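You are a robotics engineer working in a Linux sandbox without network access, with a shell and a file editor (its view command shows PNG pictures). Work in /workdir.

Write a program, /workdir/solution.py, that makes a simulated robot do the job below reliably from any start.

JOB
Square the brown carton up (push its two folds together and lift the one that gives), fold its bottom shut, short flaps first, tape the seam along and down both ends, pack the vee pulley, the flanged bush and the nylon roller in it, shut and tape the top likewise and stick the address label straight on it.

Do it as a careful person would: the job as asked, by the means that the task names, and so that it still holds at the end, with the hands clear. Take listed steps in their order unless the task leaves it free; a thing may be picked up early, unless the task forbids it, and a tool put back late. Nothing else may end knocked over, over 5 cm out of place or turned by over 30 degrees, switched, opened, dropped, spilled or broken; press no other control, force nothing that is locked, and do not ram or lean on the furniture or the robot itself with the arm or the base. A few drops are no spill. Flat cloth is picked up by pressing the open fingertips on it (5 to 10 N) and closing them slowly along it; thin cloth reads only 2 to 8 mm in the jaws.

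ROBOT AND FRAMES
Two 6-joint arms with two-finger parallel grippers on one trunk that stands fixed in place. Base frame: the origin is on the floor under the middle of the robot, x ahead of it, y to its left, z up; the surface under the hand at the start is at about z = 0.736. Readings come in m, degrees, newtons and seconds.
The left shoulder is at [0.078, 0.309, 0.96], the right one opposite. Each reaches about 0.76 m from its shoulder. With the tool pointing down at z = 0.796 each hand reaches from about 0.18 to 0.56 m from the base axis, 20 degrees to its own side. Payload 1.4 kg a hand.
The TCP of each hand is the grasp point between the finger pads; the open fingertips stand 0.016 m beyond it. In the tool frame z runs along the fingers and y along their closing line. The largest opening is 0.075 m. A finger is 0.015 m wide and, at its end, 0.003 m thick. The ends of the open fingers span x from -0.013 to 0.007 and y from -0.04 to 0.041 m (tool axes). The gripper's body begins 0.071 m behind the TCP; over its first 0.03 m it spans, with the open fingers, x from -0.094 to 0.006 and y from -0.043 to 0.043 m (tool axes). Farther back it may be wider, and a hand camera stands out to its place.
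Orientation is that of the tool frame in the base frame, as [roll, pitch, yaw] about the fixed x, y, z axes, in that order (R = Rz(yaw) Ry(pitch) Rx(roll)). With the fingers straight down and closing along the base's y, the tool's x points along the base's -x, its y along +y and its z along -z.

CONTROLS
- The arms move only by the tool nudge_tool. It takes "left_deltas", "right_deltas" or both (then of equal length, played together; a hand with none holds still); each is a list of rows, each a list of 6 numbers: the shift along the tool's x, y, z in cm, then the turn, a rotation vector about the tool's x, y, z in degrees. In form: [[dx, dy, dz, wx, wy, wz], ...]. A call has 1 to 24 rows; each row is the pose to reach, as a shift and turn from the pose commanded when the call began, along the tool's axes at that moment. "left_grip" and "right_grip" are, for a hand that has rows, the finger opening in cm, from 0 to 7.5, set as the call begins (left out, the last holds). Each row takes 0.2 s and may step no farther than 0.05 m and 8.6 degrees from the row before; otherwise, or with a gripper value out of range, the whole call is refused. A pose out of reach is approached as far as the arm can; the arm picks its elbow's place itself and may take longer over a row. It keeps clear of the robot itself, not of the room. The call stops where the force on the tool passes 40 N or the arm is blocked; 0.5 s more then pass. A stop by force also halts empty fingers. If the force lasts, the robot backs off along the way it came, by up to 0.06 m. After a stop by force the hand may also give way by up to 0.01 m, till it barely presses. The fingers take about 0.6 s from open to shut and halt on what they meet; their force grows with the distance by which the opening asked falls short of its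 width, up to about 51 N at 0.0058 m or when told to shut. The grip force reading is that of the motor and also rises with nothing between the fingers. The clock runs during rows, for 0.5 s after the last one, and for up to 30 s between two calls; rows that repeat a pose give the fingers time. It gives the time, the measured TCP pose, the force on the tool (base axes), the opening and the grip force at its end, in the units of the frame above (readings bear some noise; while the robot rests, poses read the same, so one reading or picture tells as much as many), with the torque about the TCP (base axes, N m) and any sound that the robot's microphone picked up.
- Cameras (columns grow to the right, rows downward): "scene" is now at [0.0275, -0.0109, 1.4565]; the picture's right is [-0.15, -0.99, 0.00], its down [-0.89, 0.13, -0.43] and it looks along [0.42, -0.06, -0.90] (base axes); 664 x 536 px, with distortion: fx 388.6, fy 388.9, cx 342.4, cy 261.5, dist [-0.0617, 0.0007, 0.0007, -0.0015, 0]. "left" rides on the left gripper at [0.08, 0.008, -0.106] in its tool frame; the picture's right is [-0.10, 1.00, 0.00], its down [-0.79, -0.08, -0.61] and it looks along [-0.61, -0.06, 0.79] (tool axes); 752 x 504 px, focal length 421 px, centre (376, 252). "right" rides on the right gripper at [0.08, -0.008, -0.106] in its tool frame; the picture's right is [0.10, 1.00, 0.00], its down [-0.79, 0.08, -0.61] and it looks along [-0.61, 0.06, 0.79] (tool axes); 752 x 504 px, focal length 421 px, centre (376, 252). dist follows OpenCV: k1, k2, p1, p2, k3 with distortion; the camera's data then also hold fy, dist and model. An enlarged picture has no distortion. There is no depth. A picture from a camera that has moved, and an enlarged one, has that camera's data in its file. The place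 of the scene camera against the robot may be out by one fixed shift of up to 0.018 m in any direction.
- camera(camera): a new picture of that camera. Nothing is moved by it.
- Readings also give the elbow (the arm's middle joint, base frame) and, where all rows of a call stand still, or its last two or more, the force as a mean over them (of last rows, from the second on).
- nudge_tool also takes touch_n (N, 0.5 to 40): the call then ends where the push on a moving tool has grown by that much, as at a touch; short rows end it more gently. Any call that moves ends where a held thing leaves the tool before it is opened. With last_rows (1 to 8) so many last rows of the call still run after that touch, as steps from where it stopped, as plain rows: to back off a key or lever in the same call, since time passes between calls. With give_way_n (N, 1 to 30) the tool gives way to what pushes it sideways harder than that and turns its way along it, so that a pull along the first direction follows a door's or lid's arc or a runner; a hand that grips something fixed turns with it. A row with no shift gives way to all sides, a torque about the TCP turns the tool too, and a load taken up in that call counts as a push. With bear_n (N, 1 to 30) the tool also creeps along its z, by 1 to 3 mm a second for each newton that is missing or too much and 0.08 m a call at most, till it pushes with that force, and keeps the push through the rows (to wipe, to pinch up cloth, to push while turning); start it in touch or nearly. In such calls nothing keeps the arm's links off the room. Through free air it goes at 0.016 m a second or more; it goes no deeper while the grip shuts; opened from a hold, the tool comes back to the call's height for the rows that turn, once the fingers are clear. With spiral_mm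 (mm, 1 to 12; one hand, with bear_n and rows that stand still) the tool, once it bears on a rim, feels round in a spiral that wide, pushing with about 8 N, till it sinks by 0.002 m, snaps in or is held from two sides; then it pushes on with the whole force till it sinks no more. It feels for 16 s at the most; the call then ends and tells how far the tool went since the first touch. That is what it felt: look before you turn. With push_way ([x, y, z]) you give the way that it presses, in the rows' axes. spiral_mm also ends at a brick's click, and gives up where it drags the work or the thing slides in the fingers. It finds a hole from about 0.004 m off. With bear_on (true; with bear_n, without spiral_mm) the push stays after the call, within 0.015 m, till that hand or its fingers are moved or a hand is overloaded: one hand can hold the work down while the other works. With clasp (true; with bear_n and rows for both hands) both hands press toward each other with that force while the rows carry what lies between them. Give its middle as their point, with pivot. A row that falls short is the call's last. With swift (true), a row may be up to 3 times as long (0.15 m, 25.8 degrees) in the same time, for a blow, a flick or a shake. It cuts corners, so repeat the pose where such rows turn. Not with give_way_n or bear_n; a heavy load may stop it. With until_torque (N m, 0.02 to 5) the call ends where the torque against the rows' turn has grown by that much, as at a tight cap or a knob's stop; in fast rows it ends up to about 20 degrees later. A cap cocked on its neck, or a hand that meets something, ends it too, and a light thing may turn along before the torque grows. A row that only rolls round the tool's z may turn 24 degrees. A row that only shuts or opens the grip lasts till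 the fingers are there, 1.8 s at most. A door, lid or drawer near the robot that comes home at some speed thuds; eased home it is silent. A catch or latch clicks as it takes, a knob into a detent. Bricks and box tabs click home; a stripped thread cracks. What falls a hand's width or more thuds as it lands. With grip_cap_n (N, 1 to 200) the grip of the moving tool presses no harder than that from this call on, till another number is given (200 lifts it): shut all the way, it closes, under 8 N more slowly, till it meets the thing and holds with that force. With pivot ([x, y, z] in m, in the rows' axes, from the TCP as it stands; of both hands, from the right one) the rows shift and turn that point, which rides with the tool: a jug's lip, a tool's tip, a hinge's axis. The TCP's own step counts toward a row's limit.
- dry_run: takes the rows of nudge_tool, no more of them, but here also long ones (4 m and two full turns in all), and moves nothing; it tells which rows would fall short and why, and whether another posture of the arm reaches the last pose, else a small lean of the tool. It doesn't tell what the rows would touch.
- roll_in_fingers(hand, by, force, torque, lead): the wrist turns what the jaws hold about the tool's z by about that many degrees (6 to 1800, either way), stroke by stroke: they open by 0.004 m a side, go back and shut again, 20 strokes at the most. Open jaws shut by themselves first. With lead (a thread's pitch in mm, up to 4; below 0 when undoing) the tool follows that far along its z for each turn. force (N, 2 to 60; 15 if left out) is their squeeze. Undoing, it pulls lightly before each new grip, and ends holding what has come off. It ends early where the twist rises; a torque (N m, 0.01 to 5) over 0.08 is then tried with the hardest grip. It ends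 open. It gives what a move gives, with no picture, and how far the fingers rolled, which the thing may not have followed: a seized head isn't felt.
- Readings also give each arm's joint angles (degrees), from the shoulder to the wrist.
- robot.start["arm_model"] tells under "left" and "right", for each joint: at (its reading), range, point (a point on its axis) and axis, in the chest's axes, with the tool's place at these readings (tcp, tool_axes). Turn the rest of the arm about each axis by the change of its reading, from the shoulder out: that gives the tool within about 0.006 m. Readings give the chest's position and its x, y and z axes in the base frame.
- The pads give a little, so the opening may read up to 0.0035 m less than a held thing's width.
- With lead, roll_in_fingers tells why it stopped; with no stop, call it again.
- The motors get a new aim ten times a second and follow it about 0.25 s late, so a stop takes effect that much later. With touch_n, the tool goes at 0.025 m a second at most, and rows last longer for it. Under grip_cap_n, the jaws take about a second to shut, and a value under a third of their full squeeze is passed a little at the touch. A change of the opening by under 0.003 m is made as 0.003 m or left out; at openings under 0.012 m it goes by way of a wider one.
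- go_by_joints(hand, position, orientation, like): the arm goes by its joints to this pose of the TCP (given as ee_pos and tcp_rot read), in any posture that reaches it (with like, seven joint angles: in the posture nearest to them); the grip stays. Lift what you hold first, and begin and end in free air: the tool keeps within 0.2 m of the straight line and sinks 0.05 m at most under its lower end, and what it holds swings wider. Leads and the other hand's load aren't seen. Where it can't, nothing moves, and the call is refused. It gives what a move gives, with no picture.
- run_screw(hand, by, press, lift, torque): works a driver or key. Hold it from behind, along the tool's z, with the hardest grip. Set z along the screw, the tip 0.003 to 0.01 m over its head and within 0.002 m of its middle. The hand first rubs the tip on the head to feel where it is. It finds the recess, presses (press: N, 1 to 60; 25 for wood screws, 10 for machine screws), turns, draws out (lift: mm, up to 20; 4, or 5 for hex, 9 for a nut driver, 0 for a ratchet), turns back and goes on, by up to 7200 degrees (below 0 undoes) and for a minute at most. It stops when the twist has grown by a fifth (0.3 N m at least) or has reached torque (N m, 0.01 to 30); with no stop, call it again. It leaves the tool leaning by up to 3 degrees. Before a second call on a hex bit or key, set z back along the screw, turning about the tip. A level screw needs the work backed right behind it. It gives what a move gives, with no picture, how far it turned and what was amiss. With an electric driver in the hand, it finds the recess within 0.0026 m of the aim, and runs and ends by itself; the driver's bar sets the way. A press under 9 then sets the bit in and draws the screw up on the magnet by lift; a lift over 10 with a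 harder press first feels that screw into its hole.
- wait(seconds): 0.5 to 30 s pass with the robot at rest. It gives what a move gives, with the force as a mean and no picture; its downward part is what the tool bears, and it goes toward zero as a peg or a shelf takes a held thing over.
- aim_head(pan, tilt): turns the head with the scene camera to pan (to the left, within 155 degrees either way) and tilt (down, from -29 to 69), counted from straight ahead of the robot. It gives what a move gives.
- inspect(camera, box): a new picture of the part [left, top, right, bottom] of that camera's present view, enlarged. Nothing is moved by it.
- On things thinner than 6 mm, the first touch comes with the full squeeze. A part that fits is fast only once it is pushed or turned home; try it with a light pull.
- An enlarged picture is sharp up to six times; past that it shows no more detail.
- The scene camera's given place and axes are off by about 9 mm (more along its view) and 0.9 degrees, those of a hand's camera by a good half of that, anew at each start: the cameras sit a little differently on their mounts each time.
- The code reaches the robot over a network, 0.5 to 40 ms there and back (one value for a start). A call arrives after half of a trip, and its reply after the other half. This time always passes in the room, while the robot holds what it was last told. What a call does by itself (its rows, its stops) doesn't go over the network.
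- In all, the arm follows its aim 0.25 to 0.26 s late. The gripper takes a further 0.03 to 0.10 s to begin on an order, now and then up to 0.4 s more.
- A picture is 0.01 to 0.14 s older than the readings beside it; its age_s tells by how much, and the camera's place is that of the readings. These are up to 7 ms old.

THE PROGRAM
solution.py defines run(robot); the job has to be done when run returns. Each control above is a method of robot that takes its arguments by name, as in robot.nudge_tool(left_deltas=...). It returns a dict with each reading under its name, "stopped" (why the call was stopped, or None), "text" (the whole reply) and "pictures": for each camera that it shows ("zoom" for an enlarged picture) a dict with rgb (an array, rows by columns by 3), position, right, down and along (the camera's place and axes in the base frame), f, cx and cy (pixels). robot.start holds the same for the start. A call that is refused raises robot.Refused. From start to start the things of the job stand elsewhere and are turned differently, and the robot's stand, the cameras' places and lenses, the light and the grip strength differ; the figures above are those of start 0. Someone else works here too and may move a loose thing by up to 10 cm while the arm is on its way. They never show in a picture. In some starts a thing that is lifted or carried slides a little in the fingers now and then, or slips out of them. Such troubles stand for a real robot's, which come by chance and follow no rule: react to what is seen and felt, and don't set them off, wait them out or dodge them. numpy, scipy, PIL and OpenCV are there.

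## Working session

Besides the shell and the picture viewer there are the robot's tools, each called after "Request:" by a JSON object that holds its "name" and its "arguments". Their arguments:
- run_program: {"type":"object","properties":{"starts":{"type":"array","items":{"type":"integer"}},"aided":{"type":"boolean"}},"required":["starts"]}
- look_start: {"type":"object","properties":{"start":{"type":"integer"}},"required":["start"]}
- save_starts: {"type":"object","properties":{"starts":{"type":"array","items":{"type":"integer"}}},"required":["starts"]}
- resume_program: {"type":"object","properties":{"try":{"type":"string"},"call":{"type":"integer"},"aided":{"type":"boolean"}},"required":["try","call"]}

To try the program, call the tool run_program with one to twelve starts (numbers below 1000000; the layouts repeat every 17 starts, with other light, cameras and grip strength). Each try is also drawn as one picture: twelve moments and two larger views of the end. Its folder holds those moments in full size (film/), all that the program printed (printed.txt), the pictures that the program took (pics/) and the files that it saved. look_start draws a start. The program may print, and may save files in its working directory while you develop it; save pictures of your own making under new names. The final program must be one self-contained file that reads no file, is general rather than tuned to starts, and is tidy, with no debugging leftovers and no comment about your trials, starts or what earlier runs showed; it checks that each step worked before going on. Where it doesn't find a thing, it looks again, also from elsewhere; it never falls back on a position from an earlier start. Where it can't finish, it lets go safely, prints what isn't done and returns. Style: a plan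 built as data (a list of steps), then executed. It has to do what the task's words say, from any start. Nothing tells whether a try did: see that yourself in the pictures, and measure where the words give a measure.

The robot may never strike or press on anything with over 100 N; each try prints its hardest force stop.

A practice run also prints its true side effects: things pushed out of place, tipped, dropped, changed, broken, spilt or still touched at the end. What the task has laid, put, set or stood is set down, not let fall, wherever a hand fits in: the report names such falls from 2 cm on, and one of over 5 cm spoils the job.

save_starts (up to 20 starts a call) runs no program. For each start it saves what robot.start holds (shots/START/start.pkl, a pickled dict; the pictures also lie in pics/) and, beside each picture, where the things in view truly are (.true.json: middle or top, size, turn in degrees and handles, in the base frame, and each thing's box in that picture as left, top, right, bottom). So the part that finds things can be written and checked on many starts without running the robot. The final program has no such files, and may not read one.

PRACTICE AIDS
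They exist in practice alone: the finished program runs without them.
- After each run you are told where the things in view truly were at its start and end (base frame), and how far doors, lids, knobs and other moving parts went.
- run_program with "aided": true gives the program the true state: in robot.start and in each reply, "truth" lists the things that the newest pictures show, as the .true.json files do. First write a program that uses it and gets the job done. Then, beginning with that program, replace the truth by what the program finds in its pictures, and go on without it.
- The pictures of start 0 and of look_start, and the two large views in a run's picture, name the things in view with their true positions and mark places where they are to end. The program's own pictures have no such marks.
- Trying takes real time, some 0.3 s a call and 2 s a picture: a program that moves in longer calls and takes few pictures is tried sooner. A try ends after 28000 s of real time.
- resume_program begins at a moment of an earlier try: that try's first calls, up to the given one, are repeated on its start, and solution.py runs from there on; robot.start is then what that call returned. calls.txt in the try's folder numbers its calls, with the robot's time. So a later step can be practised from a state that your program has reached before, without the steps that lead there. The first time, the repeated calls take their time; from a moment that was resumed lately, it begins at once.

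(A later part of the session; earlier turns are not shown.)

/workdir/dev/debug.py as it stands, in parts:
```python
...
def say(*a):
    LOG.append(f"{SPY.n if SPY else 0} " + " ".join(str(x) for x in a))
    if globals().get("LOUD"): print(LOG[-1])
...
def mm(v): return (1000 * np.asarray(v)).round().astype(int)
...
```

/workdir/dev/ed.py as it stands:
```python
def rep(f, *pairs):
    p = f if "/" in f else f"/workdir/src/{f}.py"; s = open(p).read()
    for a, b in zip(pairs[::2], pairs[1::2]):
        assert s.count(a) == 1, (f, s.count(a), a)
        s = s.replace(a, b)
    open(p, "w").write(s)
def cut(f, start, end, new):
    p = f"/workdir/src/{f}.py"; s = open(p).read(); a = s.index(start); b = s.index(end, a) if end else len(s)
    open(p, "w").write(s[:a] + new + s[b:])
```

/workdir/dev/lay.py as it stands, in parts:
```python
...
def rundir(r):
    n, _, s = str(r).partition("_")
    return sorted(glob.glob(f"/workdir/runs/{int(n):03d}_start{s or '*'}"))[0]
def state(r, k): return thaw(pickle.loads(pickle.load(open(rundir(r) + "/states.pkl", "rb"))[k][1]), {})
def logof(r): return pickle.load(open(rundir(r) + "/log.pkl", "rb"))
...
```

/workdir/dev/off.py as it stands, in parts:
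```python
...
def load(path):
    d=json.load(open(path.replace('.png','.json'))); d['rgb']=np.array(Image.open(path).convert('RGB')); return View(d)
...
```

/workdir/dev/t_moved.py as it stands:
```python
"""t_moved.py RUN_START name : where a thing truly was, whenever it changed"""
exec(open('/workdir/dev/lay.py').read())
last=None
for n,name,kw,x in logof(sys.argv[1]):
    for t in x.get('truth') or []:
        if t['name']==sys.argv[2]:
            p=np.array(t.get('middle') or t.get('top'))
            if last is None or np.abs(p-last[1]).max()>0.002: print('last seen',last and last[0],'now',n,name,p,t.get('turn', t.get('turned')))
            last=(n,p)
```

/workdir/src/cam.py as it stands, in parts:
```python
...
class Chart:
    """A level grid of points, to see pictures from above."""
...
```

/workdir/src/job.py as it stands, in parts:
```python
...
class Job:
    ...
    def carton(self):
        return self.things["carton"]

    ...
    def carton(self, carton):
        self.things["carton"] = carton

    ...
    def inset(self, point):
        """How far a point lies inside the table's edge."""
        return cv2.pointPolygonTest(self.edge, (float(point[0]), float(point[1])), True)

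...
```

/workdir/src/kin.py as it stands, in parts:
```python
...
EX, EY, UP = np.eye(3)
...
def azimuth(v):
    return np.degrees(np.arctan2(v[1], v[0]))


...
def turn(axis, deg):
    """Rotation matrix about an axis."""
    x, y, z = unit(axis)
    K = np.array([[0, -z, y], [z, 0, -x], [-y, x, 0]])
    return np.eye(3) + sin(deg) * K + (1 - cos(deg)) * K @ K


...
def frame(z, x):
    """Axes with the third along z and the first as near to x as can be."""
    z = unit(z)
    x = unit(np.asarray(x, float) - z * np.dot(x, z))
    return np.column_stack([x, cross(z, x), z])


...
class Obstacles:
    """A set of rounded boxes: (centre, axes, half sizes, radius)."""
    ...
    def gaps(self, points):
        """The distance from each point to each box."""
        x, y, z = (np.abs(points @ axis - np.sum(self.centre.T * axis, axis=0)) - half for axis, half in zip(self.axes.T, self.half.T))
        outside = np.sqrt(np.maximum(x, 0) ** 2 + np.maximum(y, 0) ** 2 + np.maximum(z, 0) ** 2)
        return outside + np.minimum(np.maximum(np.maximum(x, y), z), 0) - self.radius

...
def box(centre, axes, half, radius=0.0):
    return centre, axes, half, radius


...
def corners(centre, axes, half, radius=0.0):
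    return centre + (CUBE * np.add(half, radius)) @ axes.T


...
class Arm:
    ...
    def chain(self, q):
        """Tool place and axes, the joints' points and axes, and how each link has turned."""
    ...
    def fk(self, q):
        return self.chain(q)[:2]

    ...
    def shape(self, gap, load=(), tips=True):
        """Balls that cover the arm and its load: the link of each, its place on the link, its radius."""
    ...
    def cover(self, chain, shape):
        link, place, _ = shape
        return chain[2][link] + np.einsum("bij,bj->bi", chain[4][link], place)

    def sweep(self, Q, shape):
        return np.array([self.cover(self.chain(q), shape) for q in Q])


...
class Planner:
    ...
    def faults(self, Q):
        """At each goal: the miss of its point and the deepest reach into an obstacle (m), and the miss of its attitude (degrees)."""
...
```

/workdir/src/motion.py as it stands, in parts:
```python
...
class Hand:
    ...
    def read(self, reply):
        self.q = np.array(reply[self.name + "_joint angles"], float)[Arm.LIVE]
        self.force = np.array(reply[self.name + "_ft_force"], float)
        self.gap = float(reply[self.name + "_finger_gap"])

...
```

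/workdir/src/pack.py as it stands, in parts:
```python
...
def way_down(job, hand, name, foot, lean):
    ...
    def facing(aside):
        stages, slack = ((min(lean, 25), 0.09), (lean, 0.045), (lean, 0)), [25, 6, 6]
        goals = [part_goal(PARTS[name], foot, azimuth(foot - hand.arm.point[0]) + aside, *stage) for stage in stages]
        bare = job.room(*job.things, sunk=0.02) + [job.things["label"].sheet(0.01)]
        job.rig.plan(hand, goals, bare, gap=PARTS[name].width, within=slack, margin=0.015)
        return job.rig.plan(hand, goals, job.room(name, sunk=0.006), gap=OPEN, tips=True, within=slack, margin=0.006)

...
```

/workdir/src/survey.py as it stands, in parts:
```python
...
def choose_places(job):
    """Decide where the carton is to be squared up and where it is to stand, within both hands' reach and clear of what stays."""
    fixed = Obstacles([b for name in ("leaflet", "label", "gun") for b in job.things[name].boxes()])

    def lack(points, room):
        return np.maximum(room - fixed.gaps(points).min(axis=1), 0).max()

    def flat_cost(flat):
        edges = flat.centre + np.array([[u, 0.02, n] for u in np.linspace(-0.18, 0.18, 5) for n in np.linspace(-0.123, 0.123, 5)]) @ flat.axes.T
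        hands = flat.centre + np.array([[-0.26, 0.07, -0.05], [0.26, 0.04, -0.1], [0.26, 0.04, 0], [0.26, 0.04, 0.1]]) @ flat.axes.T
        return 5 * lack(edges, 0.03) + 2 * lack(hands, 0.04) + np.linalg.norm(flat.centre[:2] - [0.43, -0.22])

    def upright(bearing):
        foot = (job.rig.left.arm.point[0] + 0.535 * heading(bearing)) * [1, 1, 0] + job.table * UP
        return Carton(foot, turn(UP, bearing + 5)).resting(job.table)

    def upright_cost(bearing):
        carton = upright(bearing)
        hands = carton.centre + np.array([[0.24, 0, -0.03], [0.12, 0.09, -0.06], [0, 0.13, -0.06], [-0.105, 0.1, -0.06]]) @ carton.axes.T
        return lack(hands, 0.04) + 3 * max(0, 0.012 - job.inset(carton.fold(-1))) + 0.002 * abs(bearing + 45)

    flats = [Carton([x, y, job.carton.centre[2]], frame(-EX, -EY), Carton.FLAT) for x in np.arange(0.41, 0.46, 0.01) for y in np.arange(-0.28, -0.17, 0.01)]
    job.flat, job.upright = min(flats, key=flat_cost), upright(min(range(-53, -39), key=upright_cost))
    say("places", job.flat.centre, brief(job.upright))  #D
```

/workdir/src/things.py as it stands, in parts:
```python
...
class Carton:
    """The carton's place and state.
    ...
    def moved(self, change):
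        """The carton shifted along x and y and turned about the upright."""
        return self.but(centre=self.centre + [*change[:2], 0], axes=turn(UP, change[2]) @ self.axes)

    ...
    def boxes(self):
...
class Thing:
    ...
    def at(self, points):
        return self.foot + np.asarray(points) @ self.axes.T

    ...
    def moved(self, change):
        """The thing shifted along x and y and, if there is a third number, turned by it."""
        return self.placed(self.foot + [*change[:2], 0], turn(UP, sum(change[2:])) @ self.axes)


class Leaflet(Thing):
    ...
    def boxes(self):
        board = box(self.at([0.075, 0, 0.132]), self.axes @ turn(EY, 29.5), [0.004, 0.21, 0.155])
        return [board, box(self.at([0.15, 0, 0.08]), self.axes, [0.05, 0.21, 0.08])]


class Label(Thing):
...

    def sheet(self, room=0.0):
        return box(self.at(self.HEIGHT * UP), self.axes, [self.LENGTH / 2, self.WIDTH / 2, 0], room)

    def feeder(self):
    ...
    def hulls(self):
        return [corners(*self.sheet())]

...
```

```bash
cd /workdir && python3 - <<'E'
exec(open('/workdir/dev/lay.py').read())
for n,name,kw,x in logof("84_6"):
    for t in x.get('truth') or []:
        if t['name']=="address label": print(t); break
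    else: continue
    break
E
sed -i "s/p=np.array(t.get('middle') or t.get('top'))/p=np.array([v for k,v in t.items() if k.startswith(('middle','top','position'))][0])/; s/,t.get('turn', t.get('turned')))/)/" dev/t_moved.py; python3 dev/t_moved.py 84_6 "address label"; cat src/eyes.py | sed -n 1,93p
```

```text
{'name': 'address label', 'centre': [0.555, 0.074, 0.817], 'size': [0.062, 0.1, 0.0], 'yaw': -75.0, 'tilt': 0, 'foot_top_z': [0.816, 0.818]}
# ---------------------------------------------------------------- the cameras


def grain(rgb, wood):
    """The fine pattern of the wood in a picture from above, and where there is wood."""
    mask = grown(grown(Colours(rgb, wood).wood, 1), -6).astype(np.float32)
    light = np.log(rgb.sum(axis=2) + 12.0) * mask
    fine, coarse = (blur(light, sigma) / (blur(mask, sigma) + 1e-6) for sigma in (0.9, 4))
    return np.clip(fine - coarse, -0.06, 0.06) * mask, mask


def match_grain(seen, known, reach, half=18):
    """Pairs of pixels at which two pictures from above show the same piece of wood."""
    (pattern, mask), pairs, edge = seen, [], half + reach
    other, wood = (np.pad(part, edge) for part in known)
    other += (1 - wood) * np.random.default_rng(0).normal(0, 0.012, wood.shape)
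    for row, col in half + half * np.argwhere(cv2.blur(mask, (2 * half,) * 2)[half:-half:half, half:-half:half] > 0.8):
        piece = pattern[row - half:row + half, col - half:col + half]
        score = cv2.matchTemplate(other[row:row + 2 * edge, col:col + 2 * edge], piece, cv2.TM_CCOEFF_NORMED)
        _, best, _, (x, y) = cv2.minMaxLoc(score)
        if best > 0.55 and 0 < x < 2 * reach and 0 < y < 2 * reach:
            fine = [(a - c) / (2 * (a - 2 * b + c) - 1e-9) for a, b, c in (score[y, x - 1:x + 2], score[y - 1:y + 2, x])]
            pairs.append([col, row, col + x - reach + fine[0], row + y - reach + fine[1]])
    pairs = np.array(pairs).reshape(-1, 2, 2).transpose(1, 0, 2)
    if pairs.shape[1] < 12:
        return pairs[:, :0]
    agree = cv2.findHomography(pairs[0].copy(), pairs[1].copy(), cv2.RANSAC, 1.5)[1].ravel() > 0
    return pairs[:, agree & (agree.sum() >= 12)]


def tie_points(view, wood, chart, known):
    """Pixels of a hand's picture and the points of the chart that they show; none if the wood is not recognised."""
    def shifted(x):
        return view.posed(view.place + 0.02 * x[:3], tilted(4 * x[3:]) @ view.axes)

    guess, soft = view, blur(view.rgb, 0.8)
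    for reach in (50, 8, 4):
        seen, same = match_grain(grain(guess.sample(chart.points, soft), wood), known, reach)
        pixels, points = guess.pixel(chart.point(seen)), chart.point(same)
        if not len(pixels):
            break
        guess = shifted(least_squares(lambda x: np.r_[(shifted(x).pixel(points) - pixels).ravel(), x], np.zeros(6), loss="soft_l1").x)
    return pixels[::1 + len(pixels) // 40], points[::1 + len(pixels) // 40]


class Eyes:
    """The three cameras, with what is known of their true places and colours."""

    HEAD = {"pan": -15, "tilt": 55}
    FINGERTIPS = np.array([[0.004, -0.0395, 0.016], [0.004, 0.0395, 0.016]])

    def __init__(self, rig):
        self.rig, self.robot = rig, rig.robot
        self.shift, self.swing, self.mounts, self.wood, self.whole = np.zeros(3), np.eye(3), {}, {}, None
        for hand in rig.hands:
            (p, R), view = hand.arm.fk(hand.q), self.picture(hand.name)
            self.mounts[hand] = R.T @ (view.place - p), R.T @ view.axes

    def picture(self, camera):
        return View(self.robot.camera(camera=camera)["pictures"][camera])

    def aim(self, table):
        """Turn the head to the table and learn the colour of the wood."""
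        self.rig.note(self.robot.aim_head(**self.HEAD))
        self.rig.wait(0.5)
        self.whole = self.picture("scene")
        self.wood[None] = np.median(tones(self.whole.sample(Chart(table, 0.003, (0.7, 0.35), (0.28, -0.75)).points)), axis=(0, 1))

    def look(self, middle=None, size=None):
        """A picture from the head, of everything or of so many metres round a point."""
        if middle is None:
            view = self.picture("scene")
        else:
            whole, extent = self.corrected(self.whole), np.array(self.whole.rgb.shape[1::-1])
            half = extent / 2 * min(1, size * whole.K[0, 0] / ((middle - whole.place) @ whole.axes[:, 2]) / extent[0])
            at = np.clip(whole.pixel(middle), half, extent - half)
            view = View(self.robot.inspect(camera="scene", box=[int(n) for n in np.r_[at - half, at + half]])["pictures"]["zoom"])
        return self.corrected(view)

    def corrected(self, view):
        return view.posed(view.place + self.shift, self.swing @ view.axes)

    def mounted(self, view, hand, q):
        (p, R), (place, axes) = hand.arm.fk(q), self.mounts[hand]
        return view.posed(p + R @ place, R @ axes)

    def sight(self, middle=None, size=None, hand=None):
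        """A picture from the head or from a hand, its colours, and where the arms may hide something."""
        self.rig.wait(0.5)
        view = self.mounted(self.picture(hand.name), hand, hand.q) if hand else self.look(middle, size)
        arms = [b for h in self.rig.hands for b in h.balls(room=0.005 if h is hand else 0.015)]
        return view, Colours(view.rgb, self.wood[hand]), view.behind(arms)
Traceback (most recent call last):
  File "/workdir/dev/t_moved.py", line 7, in <module>
    p=np.array([v for k,v in t.items() if k.startswith(('middle','top','position'))][0])
               ~~~~~~~~~~~~~~~~~~~~~~~~~~~~~~~~~~~~~~~~~~~~~~~~~~~~~~~~~~~~~~~~~~~~~^^^
IndexError: list index out of range
```

```bash
cd /workdir && sed -i "s/('middle','top','position')/('centre',)/" dev/t_moved.py; python3 dev/t_moved.py 84_6 "address label"; sed -n '/^class Fit/,$p' src/eyes.py
cat > dev/t_label.py <<'E'
"""t_label.py RUN_START ... : least room between arms and the label sheet per step, along the commanded rows"""
exec(open('/workdir/dev/lay.py').read())
DRY=True
for r in [a for a in sys.argv[1:] if a!='v']:
    S=pickle.load(open(rundir(r)+'/states.pkl','rb')); job=state(r,max(k for k in S if k<23)); rig=job.rig; out={}
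    O=Obstacles(job.things['label'].boxes()[:1]); last=None; moved=[]
    for n,name,kw,x in logof(r):
        k=max([0]+[i for i in S if S[i][0]<n])
        if k>22: break
        for t in x.get('truth') or []:
            if t['name']=='address label':
                if last is not None and np.abs(np.array(t['centre'])-last[1]).max()>0.0015: moved.append((last[0],n,mm(np.array(t['centre'])-last[1]).tolist()))
                last=(n,np.array(t['centre']))
        if name!='nudge_tool': continue
        for h in rig.hands:
            h.read(x); sh=h.arm.shape(h.gap); c=h.arm.cover(h.arm.chain(h.q),sh); g=O.gaps(c)[:,0]-sh[2]; i=g.argmin()
            if 'v' in sys.argv and g[i]<0.02: print(r,k,n,h.name,mm(g[i]),sh[0][i],mm((c[i]-h.arm.fk(h.q)[0])@h.arm.fk(h.q)[1]),mm((c[i]-O.centre[0])@O.axes[0]))
            if k not in out or g[i]<out[k][1]: out[k]=(n,g[i])
    print(r,' '.join(f"#{k}@{n}:{mm(a)}" for k,(n,a) in out.items() if a<0.02),moved)
E
python3 dev/t_label.py 84_6 v;  python3 dev/t_label.py 84_{0,1,2,3,4,5,14} 83_{11,14,15,16} 82_{7,8,13}
```

```text
last seen None now 1 camera [0.555 0.074 0.817]
last seen 173 now 174 nudge_tool [0.56  0.076 0.83 ]
last seen 174 now 175 nudge_tool [0.555 0.074 0.817]
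last seen 179 now 180 nudge_tool [0.553 0.073 0.83 ]
last seen 180 now 181 nudge_tool [0.517 0.061 0.792]
last seen 181 now 182 wait [0.508 0.076 0.785]
class Fit:
    """Moves a thing's outline onto the pixels that look like it and off those that do not."""

    def __init__(self, *evidence):
        self.evidence = [(view, like.astype(np.uint8), (unlike & ~like).astype(np.uint8)) for view, like, unlike in evidence]

    def score(self, thing):
        hulls, total = thing.hulls(), 0
        for view, like, unlike in self.evidence:
            mask = view.outline(hulls)
            total += cv2.countNonZero(mask & like) - cv2.countNonZero(mask & unlike)
        return total

    def best(self, make, steps):
        """The best of the things that make(changes) gives; the search begins with changes of these sizes."""
        x = np.zeros(len(steps))
        for size in (1, -0.5, 0.2):
            options = {"initial_simplex": x + size * np.eye(len(x) + 1, len(x), -1), "xatol": 0.02, "fatol": 5, "maxfev": 80 * len(x)}
            x = minimize(lambda x: x @ x - self.score(make(x * steps)), x, method="Nelder-Mead", options=options).x
        return make(x * steps)

    def agreement(self, thing):
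        """How well the pixels along the outline bear it out, from -1 to 1, and the share of the thing that is in sight."""
        right, wrong, shown = 0, 0, 0.0
        for view, like, unlike in self.evidence:
            mask = view.outline(thing.hulls()) > 0
            inner, outer = grown(mask, -2) & ~grown(mask, -8), grown(mask, 8) & ~grown(mask, 2)
            right += int(like[inner].sum() + unlike[outer].sum())
            wrong += int(unlike[inner].sum() + like[outer].sum())
            shown = max(shown, like[mask].sum() / (mask.sum() + 1))
        return (right - wrong) / (right + wrong + 1), shown
84_6 3 143 left 14 5 [-79  30 -72] [-45  -7  30]
84_6 3 144 left -4 5 [-79  30 -72] [-58   5   9]
84_6 3 145 left 11 5 [-79  30 -72] [-64  -5  23]
84_6 3 146 left 8 5 [-79  30 -72] [-65 -10  19]
84_6 3 147 left 7 5 [-79  30 -72] [-65 -15  18]
84_6 3 148 left 9 5 [-79  30 -72] [-66 -19  19]
84_6 3 149 left 8 5 [-79  30 -72] [-66 -22  18]
84_6 3 150 left 17 5 [-79  30 -72] [-70 -42  24]
84_6 3 153 left 9 5 [-79  30 -72] [-68 -31  17]
84_6 3 154 left 6 5 [-79  30 -72] [-68 -23  13]
84_6 3 162 left 16 5 [-79  30 -72] [-44   8  32]
84_6 3 163 left 4 5 [-79  30 -72] [-67  15  11]
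84_6 3 164 left 9 5 [-79  30 -72] [-70  10  15]
84_6 3 165 left 10 5 [-79  30 -72] [-70   5  17]
84_6 3 166 left 4 5 [-79  30 -72] [-69  18  -5]
84_6 3 167 left 4 5 [-79  30 -72] [-70  15  -5]
84_6 3 168 left 4 5 [-79  30 -72] [-69  13  -6]
84_6 3 169 left 4 5 [-79  30 -72] [-69  10  -5]
84_6 3 170 left 5 5 [-79  30 -72] [-70   7  -5]
84_6 3 171 left 4 5 [-79  30 -72] [-70   5  -3]
84_6 3 172 left 5 5 [-79  30 -72] [-70   7  -6]
84_6 3 173 left 3 5 [-79  30 -72] [-68   9  -7]
84_6 3 174 left 14 5 [-79  30 -72] [-51  12  30]
84_6 4 179 left 12 5 [-79  30 -72] [-37  11  28]
84_6 4 180 left -7 5 [-79  30 -72] [-57  30  -6]
84_6 4 181 left 1 5 [-79   0 -72] [-66  17   3]
84_6 4 183 left 0 5 [-79  30 -72] [-40  22  16]
84_6 4 184 left 9 5 [-79  30 -72] [-37  19  25]
84_6 19 509 left 18 5 [-4  3 -6] [-66 -40  18]
84_6 20 542 left 18 5 [ -6  23 -52] [-62 -36  28]
84_6 20 543 left 10 5 [ -4   8 -28] [-57 -31  20]
84_6 #3@144:-4 #4@180:-7 #19@509:18 #20@543:10 [(173, 174, [5, 2, 13]), (174, 175, [-5, -2, -13]), (179, 180, [-2, -1, 13]), (180, 181, [-36, -12, -38]), (181, 182, [-9, 15, -7])]
84_0 #2@135:6 #4@183:17 []
84_1 #4@204:18 #12@401:14 []
84_2 #16@434:18 []
84_3 #3@128:15 #4@148:4 [(144, 145, [0, 0, 3]), (147, 148, [0, 0, -4])]
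84_4 #4@205:20 []
84_5  []
84_14 #12@369:16 #17@454:20 []
83_11  []
83_14 #2@142:10 #12@371:14 #17@475:-1 [(474, 475, [1, -3, 9]), (475, 476, [-17, -3, 75]), (476, 477, [74, -84, -111]), (603, 604, [-12, -4, -16])]
83_15 #3@149:-5 #4@185:2 [(178, 179, [5, -1, 13]), (179, 180, [-5, 1, -13]), (187, 188, [7, -2, 18]), (188, 189, [-7, 2, -18])]
83_16 #3@133:17 #4@146:18 #16@412:13 []
82_7 #4@160:16 #16@424:17 []
82_8 #3@143:15 #4@163:2 []
82_13 #2@123:8 #15@423:7 []
```

```bash
cd /workdir && cat src/flat.py; awk '/== 3/,/== 5/' runs/084_start6/say.txt | cut -c1-170 | head -40; grep places runs/08[234]*/say.txt | cut -c1-110
```

```text
# ---------------------------------------------------------------- squaring the carton up


def fingertip(point, toward, lean, camera, force=(0, 0, 0), weight=0.3):
    """The tip of the shut fingers at a point; they point that many degrees off straight down, and the camera is on the side given."""
    return Goal(point, oriented(frame(toward * sin(lean) - UP * cos(lean), camera), weight), force=force)


def dragged(carton, goal, share):
    centre, axes = blend((carton.centre, carton.axes), (goal.centre, goal.axes), share)
    return carton.but(centre=centre, axes=axes)


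def drag(job):
    """Press a fingertip of each hand on the flat carton and slide it toward its place."""
    rig, carton = job.rig, job.carton

    def way(hand):
        spot = [-0.02 - 0.11 * hand.side, 0.004, 0.03]
        points = [c.centre + c.axes @ spot for c in (dragged(carton, job.flat, share) for share in np.linspace(0, 1, 4))]
        pull = 3.5 * unit(points[-1] - points[0] + 1e-6)
        stages = [(points[0] + 0.05 * UP, 0 * UP), (points[0], -4 * UP)] + [(point, pull - 4 * UP) for point in points[1:]]
        stages += [(points[-1], 0 * UP), (points[-1] + 0.05 * UP, 0 * UP)]
        outward = heading(azimuth(points[1] - hand.arm.point[0]))
        return rig.plan(hand, [fingertip(point, outward, 20, -outward, force, 0.1) for point, force in stages], job.room("carton"), gap=0)

    ways = {hand: way(hand) for hand in rig.hands}
    job.approach(ways, 0)
    rig.follow(legs(ways, 1), step=0.012)
    job.carton = job.flat


def lay_straight(job):
    for _ in range(5):
        job.park()
        carton = job.see_carton(skew=False)
        if max(np.linalg.norm(carton.fold(sign) - job.flat.fold(sign)) for sign in (-1, 1)) < 0.03:
            return
        drag(job)
    raise Failed("the flat carton does not slide")


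def fold_goals(job, skew, off, rises, leans, push=0.0, presses=(0, 0)):
    """Both fingertips beside the lying carton's folds, as these lie at that skew. The push runs along the walls that are below."""
    lying = job.carton
    near, wall = lying.fold(-1) * [1, 1, 0] + job.table * UP, lying.u * cos(skew) + UP * sin(skew)
    points = near - off * lying.u, near + (Carton.LONG + off) * lying.u + Carton.SHORT * wall
    forces = max(0, push * cos(skew)) * lying.u, -push * wall
    return [fingertip(point + rise * UP, lying.u, lean, lying.n, force - press * UP, 0.6)
            for point, rise, lean, force, press in zip(points, rises, leans, forces, presses)]


def fold_ways(job, stages, from_here=False):
    room, goals = job.room("carton", sunk=0.01), zip(*(fold_goals(job, *stage) for stage in stages))
    return {hand: job.rig.plan(hand, its, room, gap=0, seed=hand.q if from_here else None) for hand, its in zip(job.rig.hands, goals)}


def push_folds(job, height):
    """Feel for the table, meet the right fold so high above it, push both folds together and lift the right one."""
    rig, leans = job.rig, (30, -30)

    def heights():
        return np.array([hand.place()[2] - job.table for hand in rig.hands])

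    ways = fold_ways(job, [(0, 0.02, (0.045, 0.045), leans), (0, 0.02, (-0.002, -0.002), leans, 0, (2, 2))])
    job.approach(ways, 0)
    rig.follow(legs(ways, 1), step=0.012)
    rises = wanted = heights() + [0, height]
    say("touch", mm(heights()))  #D
    for off in (0.02, 0.014, 0.009, 0.005, 0.002):
        rig.follow(fold_ways(job, [(0, off, rises, leans)], True), step=0.012)
        rises = rises + 0.7 * (wanted - heights())
    stages = (0, 1.5, 0), (0, 4, 0), (8, 4, 1), (8, 14, 1.7), (8, 24, 2.2), (25, 14, 1), (45, 7, 1), (60, 4, 1), (40, 4, 1), (20, 4, 1), (15, 0, 0)
    pushes = fold_ways(job, [(skew, 0.002, rises, leans, push, (press, 0)) for skew, push, press in stages], True)
    rig.follow(legs(pushes, 0, 2), step=0.006)
    say("seated", mm(heights() - wanted), mm(np.linalg.norm(rig.left.place() - rig.right.place())))  #D
    rig.follow(legs(pushes, 2, 4), step=0.012, rest=2)
    st(job, f"14 N {mm(heights() - wanted)}")  #D
    rig.follow(legs(pushes, 4, 5), step=0.012, rest=2)
    st(job, f"24 N {mm(heights() - wanted)}")  #D
    rig.follow(legs(pushes, 5, 8), step=0.012, rest=10)
    st(job, f"60 {mm(np.linalg.norm(rig.left.place() - rig.right.place()))}")  #D
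    gave = np.linalg.norm(rig.right.place() - rig.left.place()) < Carton.LONG + Carton.SHORT - 0.012
    rig.follow({hand: way[8:] if gave else way[[8, 9, 1]] for hand, way in pushes.items()}, step=0.012)
    rig.follow(fold_ways(job, [(15 * gave, 0.025, rises + up, leans) for up in (0.005, 0.05)], True), step=0.012)
    job.carton = job.carton.skewed(25 if gave else Carton.FLAT)
    job.park()


def open_up(job):
    for height in (0.008, 0.0105, 0.0055):
        if job.see_carton(*(job.carton.skewed(skew) for skew in (Carton.FLAT, 25))).skew > 12:
            return
        job.carton = job.carton.skewed(Carton.FLAT)
        lay_straight(job)
        push_folds(job, height)
    if job.see_carton().skew < 12:
        raise Failed("the fold does not give")


def bend_open(job):
    """Push the half open carton's folds on until it is past square, so that it stays open."""
    rig, start = job.rig, job.carton.skew

    def at(skew, push=0.0, off=0.006, up=0.0):
        foot, lean = np.interp(skew, [45, 90], [0.002, 0.012]), np.interp(skew, [45, 90], [35, 55])
        return skew, off, (foot + up, up - 0.012), (lean, max(0, skew - 90) / 2), push

    stages = [at(start, 0, 0.025, 0.045), at(start, 0, 0.025), at(start, 3)]
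    stages += [at(skew, np.interp(skew, [45, 90], [6, 2])) for skew in np.linspace(start, 120, 6)[1:]]
    ways = fold_ways(job, stages + [at(90), at(60), at(50, 0, 0.03), at(50, 0, 0.035, 0.04)])
    job.approach(ways, 0)
    rig.follow(legs(ways, 1, len(stages)), step=0.012)
    st(job, "over", True)  #D
    rig.wait(10)
    rig.follow(legs(ways, len(stages)), step=0.012)
    job.carton = job.carton.skewed(55)
    job.park()
    if job.see_carton(job.carton, job.carton.skewed(start)).skew < 40:
        raise Failed("the carton does not stay open")


def stands(job):
    """Find the opened carton, and tell whether it stands or lies."""
    job.park()
    return job.see_carton(job.carton, job.flat.skewed(55), job.upright.but(skew=55)).n[2] > 0.5


def swing_way(job, standing):
    """The right hand's way to the lying carton's upper flap, up until the carton hangs free, and down so that it tips onto its end."""
    lying = job.carton
    start, end = (carton.flap(BACK, 0)[0] - 0.04 * carton.u for carton in (lying, standing))

    def at(share, rise, lean, angle, short=0.0, back=0.0):
        u = unit(lying.u + share * (standing.u - lying.u))
        tool, flap = (frame(cross(UP, u) * cos(a) - UP * sin(a), u) for a in (lean, angle))
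        crease = start + share * (end - start) + rise * UP - short * cross(UP, u)
        return Goal(crease - 0.055 * flap[:, 2] - back * tool[:, 2], oriented(tool, 0.4), local=TCP)

    stages = [(0, 0, 35, 0, 0, 0.055), (0, 0, 35, 0), (0, 0, 35, 25), (0, 0.06, 60, 60), (0.4, 0.08, 85, 85, 0.02),
              (1, 0.06, 92, 92, 0.065), (1, 0.035, 92, 92, 0.055), (1, 0.015, 90, 90, 0.02), (1, 0, 90, 90)]
    return job.rig.plan(job.rig.right, [at(*stage) for stage in stages], job.room("carton"), gap=0.03)


def stand_up(job):
    """Take the lying carton by its upper bottom flap and stand it bottom up."""
    rig, right = job.rig, job.rig.right
    if job.retrying and stands(job):
        return
    if job.carton.skew < 40:
        bend_open(job)
    standing = job.upright.but(skew=job.carton.skew).moved([0, -0.03, -8])
    way = swing_way(job, standing)
    job.approach({right: way}, 0.06)
    rig.follow({right: way[1:2]}, step=0.015)
    rig.follow({right: way[2:3]}, step=0.008, grips={right: 0}, rest=3, grip_cap_n=200)
    st(job, "pinched", True)  #D
    check_pinch(job, [right])
    rig.follow({right: way[3:6]}, step=0.015, swing=5)
    st(job, "turned")  #D
    rig.follow({right: way[6:]}, step=0.01)
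    st(job, "stood")  #D
    job.carton = standing
    job.let_go([right])
    if not stands(job):
        raise Failed("the carton has fallen back")


def set_square(job):
    """Bend the standing carton past square so that it stays square, and put it at the work place."""
    rig, goal = job.rig, job.upright

    def carry(*stages):
        cartons = [goal.but(centre=at + rise * UP, axes=turn(UP, seam), skew=skew) for at, rise, seam, skew in stages]
        rig.follow({h: rig.plan(h, [short_pinch(c, h) for c in cartons], job.room("carton"), seed=h.q) for h in rig.hands}, step=0.015, swing=5)

    job.park()
    carton, seam = job.see_carton(), azimuth(goal.u)
    pinch_shorts(job, rig.hands)
    st(job, "pinched")  #D
    carry((carton.centre, 0.015, azimuth(carton.u), carton.skew + 10), (goal.centre, 0.015, seam - 15, 100), (goal.centre, 0.015, seam - 35, 140))
    st(job, "over", True)  #D
    rig.wait(20)
    carry((goal.centre, 0.015, seam - 15, 110), (goal.centre, -0.004, seam, 90))
    job.carton = goal
    job.let_go(rig.hands)
    job.park()
    if abs(job.see_carton().skew - 90) > 12:
        raise Failed("the carton does not stay square")
132 == 3 push the carton's folds together and lift one t=181
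134 see carton a=0.97 s=0.98 [ 0.427 -0.273  0.75 ] az=-98 nz=90 th=3 [0 0 0 0] err [-10 -12   2] -2.4 th 1 fl [0 0 0 0]
136 see carton a=0.98 s=0.99 [ 0.427 -0.274  0.749] az=-98 nz=90 th=2 [0 0 0 0] err [ -9 -12   1] -2.2 th 0 fl [0 0 0 0]
142 see carton a=0.99 s=0.98 [ 0.429 -0.227  0.749] az=-90 nz=90 th=2 [0 0 0 0] err [ -8 -13   1] -2.1 th 0 fl [0 0 0 0]
144 touch [16  2]
150 seated [10  8] 320
151 14 N [33 42] [ 0.437 -0.203  0.748] az=-88 nz=90 th=2 [0 0 0 0] gaps 1 0 lag [ 3  7 -3] [0 1 1]
152 24 N [74 62] [ 0.437 -0.203  0.748] az=-88 nz=90 th=2 [0 0 0 0] gaps 1 0 lag [ 0  6 -3] [ 0  0 -3]
153 60 297 [ 0.437 -0.203  0.748] az=-88 nz=90 th=2 [0 0 0 0] gaps 1 0 lag [-2  0  1] [1 3 0]
159 see carton a=0.97 s=0.98 [ 0.429 -0.214  0.75 ] az=-90 nz=90 th=2 [0 0 0 0] err [ -7 -12   1] -2.3 th 0 fl [0 0 0 0]
161 see carton a=0.98 s=0.98 [ 0.429 -0.214  0.749] az=-90 nz=90 th=2 [0 0 0 0] err [ -7 -12   1] -2.3 th 0 fl [0 0 0 0]
163 touch [2 2]
169 seated [1 0] 362
170 14 N [ 2 18] [ 0.437 -0.201  0.757] az=-88 nz=90 th=9 [0 0 0 0] gaps 0 0 lag [57 31  6] [-58  23   8]
171 24 N [ 4 18] [ 0.436 -0.201  0.758] az=-89 nz=90 th=9 [0 0 0 0] gaps 0 0 lag [95 65 18] [-95  39  15]
172 60 324 [ 0.444 -0.172  0.809] az=-88 nz=90 th=56 [0 0 0 0] gaps 0 0 lag [ 4 -5  1] [-15   7   5]
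178 see carton a=0.98 s=0.99 [ 0.434 -0.213  0.774] az=-91 nz=90 th=22 [0 0 0 0] err [ -8 -12   2] -2.1 th 1 fl [0 0 0 0]
178 == 4 bend the carton open t=266
178 plan left in fold_ways: miss 1 depth -6 off 22
181 over [ 0.44  -0.092  0.814] az=-89 nz=90 th=115 [0 0 0 0] gaps 1 0 lag [9 4 4] [-8 -6 -3]
188 see carton a=1.00 s=0.99 [ 0.435 -0.171  0.815] az=-90 nz=90 th=67 [0 0 0 0] err [ -7 -12   2] -2.1 th 2 fl [0 0 0 0]
188 == 5 stand it bottom up t=302
runs/082_start11/say.txt:95 places [ 0.41  -0.17   0.746] [ 0.451 -0.065  0.863] az=-38 nz=0 th=90 [0 0 0 0]
runs/082_start13/say.txt:95 places [ 0.42  -0.21   0.748] [ 0.438 -0.078  0.865] az=-40 nz=0 th=90 [0 0 0 0]
runs/082_start7/say.txt:95 places [ 0.42  -0.19   0.737] [ 0.438 -0.078  0.853] az=-40 nz=0 th=90 [0 0 0 0]
runs/082_start8/say.txt:97 places [ 0.43  -0.2    0.755] [ 0.425 -0.091  0.872] az=-42 nz=0 th=90 [0 0 0 0]
runs/083_start11/say.txt:95 places [ 0.41  -0.17   0.745] [ 0.451 -0.065  0.862] az=-38 nz=0 th=90 [0 0 0 0]
runs/083_start14/say.txt:97 places [ 0.43  -0.22   0.745] [ 0.438 -0.078  0.862] az=-40 nz=0 th=90 [0 0 0 0]
runs/083_start15/say.txt:95 places [ 0.41 -0.23  0.76] [ 0.396 -0.116  0.877] az=-46 nz=0 th=90 [0 0 0 0]
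runs/083_start16/say.txt:95 places [ 0.43  -0.22   0.758] [ 0.438 -0.078  0.875] az=-40 nz=0 th=90 [0 0 0 0]
runs/084_start0/say.txt:95 places [ 0.42 -0.2   0.74] [ 0.404 -0.11   0.857] az=-45 nz=0 th=90 [0 0 0 0]
runs/084_start1/say.txt:95 places [ 0.43  -0.22   0.751] [ 0.438 -0.078  0.868] az=-40 nz=0 th=90 [0 0 0 0]
runs/084_start14/say.txt:97 places [ 0.43  -0.22   0.745] [ 0.438 -0.078  0.862] az=-40 nz=0 th=90 [0 0 0 0]
runs/084_start2/say.txt:95 places [ 0.45  -0.17   0.753] [ 0.432 -0.085  0.87 ] az=-41 nz=0 th=90 [0 0 0 0]
runs/084_start3/say.txt:95 places [ 0.43  -0.22   0.743] [ 0.432 -0.085  0.86 ] az=-41 nz=0 th=90 [0 0 0 0]
runs/084_start4/say.txt:95 places [ 0.43  -0.24   0.752] [ 0.431 -0.085  0.869] az=-41 nz=0 th=90 [0 0 0 0]
runs/084_start5/say.txt:95 places [ 0.41  -0.17   0.746] [ 0.432 -0.085  0.863] az=-41 nz=0 th=90 [0 0 0 0]
runs/084_start6/say.txt:97 places [ 0.42  -0.22   0.749] [ 0.418 -0.098  0.866] az=-43 nz=0 th=90 [0 0 0 0]
```

```bash
cd /workdir && cat > dev/dry_extra.py <<'E'
_pn = plan_note
def plan_note(hand, planner, Q, miss, depth):
    job = JOBS[-1]; fr = [f.function for f in __import__("inspect").stack(0)]
    if miss > 0.008 or depth > 0.003: say("X", fr[2]); return
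    if "label_way" in fr or "facing" in fr: return
    g = (Obstacles([job.things["label"].sheet()]).gaps(hand.arm.sweep(Q, planner.shape))[..., 0] - planner.shape[2]).min()
    off = planner.faults(Q)[2].max()
    if g < 0.02 or (off > 18 and "fold_ways" in fr): say(f"{hand.name[0]} {fr[2]} label {mm(g)} off {off:.0f}")
E
cat > dev/all.txt <<'E'
84_0 84_1 84_2 84_3 84_4 84_5 84_6 82_7 82_8 68_9 68_10 83_11 79_12 82_13 84_14 83_15 83_16
E
cat > dev/dryall.sh <<'E'
#!/bin/bash
# dryall.sh STEP: kinematic dry run of all layouts
cd /workdir; A=($(cat dev/all.txt))
(python3 dev/dry.py $(for a in ${A[@]:0:9}; do echo $a:$1; done) > /tmp/d1.txt 2>&1) & python3 dev/dry.py $(for a in ${A[@]:9}; do echo $a:$1; done) > /tmp/d2.txt 2>&1; wait
cat /tmp/d1.txt /tmp/d2.txt | python3 -c "
import sys,re
for l in sys.stdin:
    out=[];step=''
    for p in l.strip().split(' | '):
        if p.startswith('#'): step=p; continue
        if re.match('$2' or 'zzz',p): continue
        p=re.sub(r' nz=.*','',p)
        if out and out[-1].endswith(p): continue
        out.append((step+' '+p).strip()); step=''
    print(' | '.join(out))"
E
chmod +x dev/dryall.sh; dev/dryall.sh 2 'aside|ARMS|label shift' | cut -c1-420
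```

```text
84_0:2 sim 991 cpu 14 #2 | #12 l clasp_ways label 16 off 11
84_1:2 sim 920 cpu 11 #2 | #12 l clasp_ways label 16 off 10
84_2:2 sim 946 cpu 12 #2
84_3:2 sim 918 cpu 13 #2 | #3 l fold_ways label 17 off 0 | #4 l fold_ways label 13 off 0
84_4:2 sim 950 cpu 13 #2 | #12 l clasp_ways label 16 off 12
84_5:2 sim 948 cpu 12 #2
84_6:2 sim 989 cpu 15 #2 | #3 l fold_ways label 7 off 9 | l fold_ways label 7 off 7 | l fold_ways label 7 off 6 | l fold_ways label 7 off 5 | l fold_ways label 7 off 4 | l fold_ways label 8 off 2 | l fold_ways label 7 off 9 | #4 l fold_ways label 7 off 11 | #19 l clasp_ways label 16 off 12 | #23 l clasp_ways label 16 off 6
82_7:2 sim 903 cpu 11 #2
82_8:2 sim 955 cpu 14 #2 | #3 l fold_ways label 8 off 23 | r fold_ways label 426 off 29 | l fold_ways label 6 off 25 | r fold_ways label 432 off 26 | l fold_ways label 6 off 25 | r fold_ways label 429 off 24 | l fold_ways label 6 off 25 | r fold_ways label 429 off 22 | l fold_ways label 6 off 25 | r fold_ways label 429 off 20 | l fold_ways label 6 off 24 | r fold_ways label 429 off 19 | l fold_ways label 6 off 24 | r
68_9:2 sim 885 cpu 10 #2
68_10:2 sim 920 cpu 11 #2
83_11:2 sim 887 cpu 10 #2
79_12:2 sim 894 cpu 12 #2
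82_13:2 sim 925 cpu 12 #2 | #12 l clasp_ways label 16 off 11
84_14:2 sim 922 cpu 13 #2 | X facing | #12 l clasp_ways label 16 off 11
83_15:2 sim 975 cpu 13 #2 | #3 l fold_ways label 7 off 12 | l fold_ways label 8 off 5 | l fold_ways label 10 off 4 | l fold_ways label 12 off 4 | l fold_ways label 15 off 4 | l fold_ways label 3 off 12 | #4 l fold_ways label 2 off 15 | #20 l clasp_ways label 17 off 18
83_16:2 sim 894 cpu 11 #2
```

```bash
cd /workdir && python3 - <<'E'
exec(open("dev/lay.py").read())
for r in open("dev/all.txt").read().split():
    j=state(r,2); l=j.things["label"]; g=j.things["gun"]
    print(r,"label",l.foot[:2].round(3),round(azimuth(l.axes[:,0])),"gun",g.foot[:2].round(3),round(azimuth(g.axes[:,0])),"leaf",j.things["leaflet"].foot[:2].round(2),round(azimuth(j.things["leaflet"].axes[:,0])),"flat",j.flat.centre[:2].round(2),"edge x",round(0.4-j.inset([0.4,-0.2]),3))
E
```

```text
84_0 label [0.458 0.154] 6 gun [ 0.405 -0.55 ] 0 leaf [ 0.57 -0.18] -1 flat [ 0.42 -0.2 ] edge x 0.196
84_1 label [0.512 0.164] -6 gun [ 0.506 -0.595] -4 leaf [ 0.73 -0.23] -3 flat [ 0.43 -0.22] edge x 0.286
84_2 label [0.634 0.041] -9 gun [ 0.383 -0.517] 9 leaf [ 0.61 -0.37] -5 flat [ 0.45 -0.17] edge x 0.205
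84_3 label [0.586 0.092] -6 gun [ 0.537 -0.616] 4 leaf [ 0.67 -0.26] 2 flat [ 0.43 -0.22] edge x 0.221
84_4 label [0.487 0.121] -1 gun [ 0.534 -0.616] 8 leaf [ 0.72 -0.3 ] 12 flat [ 0.43 -0.24] edge x 0.261
84_5 label [0.595 0.086] -11 gun [ 0.527 -0.529] 32 leaf [ 0.73 -0.23] 6 flat [ 0.41 -0.17] edge x 0.279
84_6 label [0.557 0.058] 13 gun [ 0.587 -0.543] 1 leaf [ 0.73 -0.16] 11 flat [ 0.42 -0.22] edge x 0.279
82_7 label [0.601 0.109] -1 gun [ 0.501 -0.557] 8 leaf [ 0.74 -0.26] -1 flat [ 0.42 -0.19] edge x 0.283
82_8 label [0.516 0.106] 1 gun [ 0.445 -0.486] 13 leaf [ 0.63 -0.31] -2 flat [ 0.43 -0.2 ] edge x 0.23
68_9 label [0.663 0.166] -31 gun [ 0.581 -0.502] 29 leaf [ 0.78 -0.19] 4 flat [ 0.41 -0.22] edge x 0.333
68_10 label [0.635 0.153] -27 gun [ 0.499 -0.528] -5 leaf [ 0.76 -0.25] -5 flat [ 0.44 -0.17] edge x 0.278
83_11 label [0.629 0.116] -7 gun [ 0.52  -0.519] 5 leaf [ 0.79 -0.3 ] -1 flat [ 0.41 -0.17] edge x 0.307
79_12 label [0.632 0.114] 2 gun [ 0.564 -0.56 ] 11 leaf [ 0.78 -0.25] 3 flat [ 0.43 -0.22] edge x 0.32
82_13 label [0.457 0.187] 21 gun [ 0.512 -0.576] 17 leaf [ 0.68 -0.22] 5 flat [ 0.42 -0.21] edge x 0.244
84_14 label [0.486 0.183] -11 gun [ 0.593 -0.572] 10 leaf [ 0.67 -0.2 ] 11 flat [ 0.43 -0.22] edge x 0.255
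83_15 label [0.544 0.063] -12 gun [ 0.52  -0.598] 25 leaf [ 0.73 -0.31] -3 flat [ 0.41 -0.23] edge x 0.25
83_16 label [0.618 0.037] -12 gun [ 0.519 -0.66 ] -14 leaf [ 0.72 -0.27] -8 flat [ 0.43 -0.22] edge x 0.253
```

```bash
cd /workdir && python3 - <<'E'
exec(open("dev/ed.py").read())
rep("survey", "[[-0.26, 0.07, -0.05], [0.26, 0.04, -0.1], [0.26, 0.04, 0], [0.26, 0.04, 0.1]]", "[[-0.28, 0.07, -0.08], [-0.23, 0.07, -0.08], [0.26, 0.04, -0.08], [0.26, 0.04, 0]]",
"""        return 5 * lack(edges, 0.03) + 2 * lack(hands, 0.04) + np.linalg.norm(flat.centre[:2] - [0.43, -0.22])
""", """        return 5 * lack(edges, 0.03) + 3 * lack(hands, 0.04) + np.linalg.norm(flat.centre[:2] - [0.43, -0.22]) + 0.2 * flat.u[0]
""",
"""    flats = [Carton([x, y, job.carton.centre[2]], frame(-EX, -EY), Carton.FLAT) for x in np.arange(0.41, 0.46, 0.01) for y in np.arange(-0.28, -0.17, 0.01)]
""", """    centres = Chart(job.carton.centre[2], 0.01, (0.45, 0.405), (-0.17, -0.285)).points.reshape(-1, 3)
    flats = [Carton(centre, turn(UP, yaw) @ frame(-EX, -EY), Carton.FLAT) for centre in centres for yaw in (0, 4, 8, 12)]
""")
rep("things", '''    def sheet(self, room=0.0):
        return box(self.at(self.HEIGHT * UP), self.axes, [self.LENGTH / 2, self.WIDTH / 2, 0], room)
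''', '''    def sheet(self, room=0.012):
        """The label, with room round it, as it sticks to whatever touches it."""
        return box(self.at(self.HEIGHT * UP), self.axes, [self.LENGTH / 2, self.WIDTH / 2, 0], room)
''', "corners(*self.sheet())", "corners(*self.sheet(0))")
rep("pack", 'sheet(0.01)', 'sheet()')
E
sed -i 's/sheet()/sheet(0)/' dev/dry_extra.py; sed -i "s/job.things\['label'\].boxes()\[:1\]/[job.things['label'].sheet(0)]/" dev/t_label.py; cat >> dev/dry_extra.py <<'E'
_b = begin
def begin(robot):
    out = _b(robot)
    if ARG[1] == 2: choose_places(out[1]); say("flat", out[1].flat.centre[:2].round(2), round(azimuth(out[1].flat.u)), "up", round(azimuth(out[1].upright.u)))
    return out
E
dev/dryall.sh 2 'aside|ARMS|label shift|places' | cut -c1-420
```

```text
84_0:2 sim 993 cpu 14 places [ 0.42 -0.21  0.74] [ 0.404 -0.11   0.857] az=-45 | flat [ 0.42 -0.21] -90 up -45
84_1:2 sim 921 cpu 12 places [ 0.43  -0.22   0.751] [ 0.438 -0.078  0.868] az=-40 | flat [ 0.43 -0.22] -90 up -40
84_2:2 sim 946 cpu 13 places [ 0.45  -0.17   0.753] [ 0.432 -0.085  0.87 ] az=-41 | flat [ 0.45 -0.17] -86 up -41
84_3:2 sim 922 cpu 13 places [ 0.42  -0.22   0.743] [ 0.432 -0.085  0.86 ] az=-41 | flat [ 0.42 -0.22] -86 up -41
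84_4:2 sim 986 cpu 14 places [ 0.43  -0.26   0.752] [ 0.418 -0.098  0.869] az=-43 | flat [ 0.43 -0.26] -90 up -43
84_5:2 sim 951 cpu 13 places [ 0.41  -0.17   0.746] [ 0.432 -0.085  0.863] az=-41 | flat [ 0.41 -0.17] -90 up -41
84_6:2 sim 993 cpu 19 places [ 0.43  -0.22   0.749] [ 0.418 -0.098  0.866] az=-43 | flat [ 0.43 -0.22] -78 up -43
82_7:2 sim 905 cpu 14 places [ 0.42  -0.19   0.737] [ 0.438 -0.078  0.853] az=-40 | flat [ 0.42 -0.19] -90 up -40
82_8:2 sim 957 cpu 17 places [ 0.44  -0.2    0.755] [ 0.425 -0.091  0.872] az=-42 | flat [ 0.44 -0.2 ] -90 up -42 | #3 l fold_ways label 20 off 22 | r fold_ways label 427 off 33 | l fold_ways label 24 off 25 | r fold_ways label 430 off 30 | l fold_ways label 27 off 24 | r fold_ways label 430 off 27 | l fold_ways label 30 off 22 | r fold_ways label 431 off 25 | l fold_ways label 32 off 20 | r fold_ways label 426 off 2
68_9:2 sim 885 cpu 10 places [ 0.43  -0.22   0.747] [ 0.47  -0.044  0.864] az=-35 | flat [ 0.43 -0.22] -90 up -35
68_10:2 sim 921 cpu 12 places [ 0.42  -0.17   0.758] [ 0.438 -0.078  0.875] az=-40 | flat [ 0.42 -0.17] -90 up -40
83_11:2 sim 887 cpu 11 places [ 0.41  -0.17   0.745] [ 0.451 -0.065  0.862] az=-38 | flat [ 0.41 -0.17] -90 up -38
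79_12:2 sim 894 cpu 12 places [ 0.43  -0.22   0.755] [ 0.464 -0.051  0.871] az=-36 | flat [ 0.43 -0.22] -90 up -36
82_13:2 sim 925 cpu 13 places [ 0.43  -0.21   0.748] [ 0.438 -0.078  0.865] az=-40 | flat [ 0.43 -0.21] -90 up -40
84_14:2 sim 921 cpu 13 places [ 0.43  -0.22   0.745] [ 0.438 -0.078  0.862] az=-40 | flat [ 0.43 -0.22] -90 up -40 | #2 X facing
83_15:2 sim 975 cpu 14 places [ 0.42 -0.23  0.76] [ 0.396 -0.116  0.877] az=-46 | flat [ 0.42 -0.23] -78 up -46
83_16:2 sim 954 cpu 14 places [ 0.43  -0.22   0.758] [ 0.425 -0.091  0.875] az=-42 | flat [ 0.43 -0.22] -90 up -42
```

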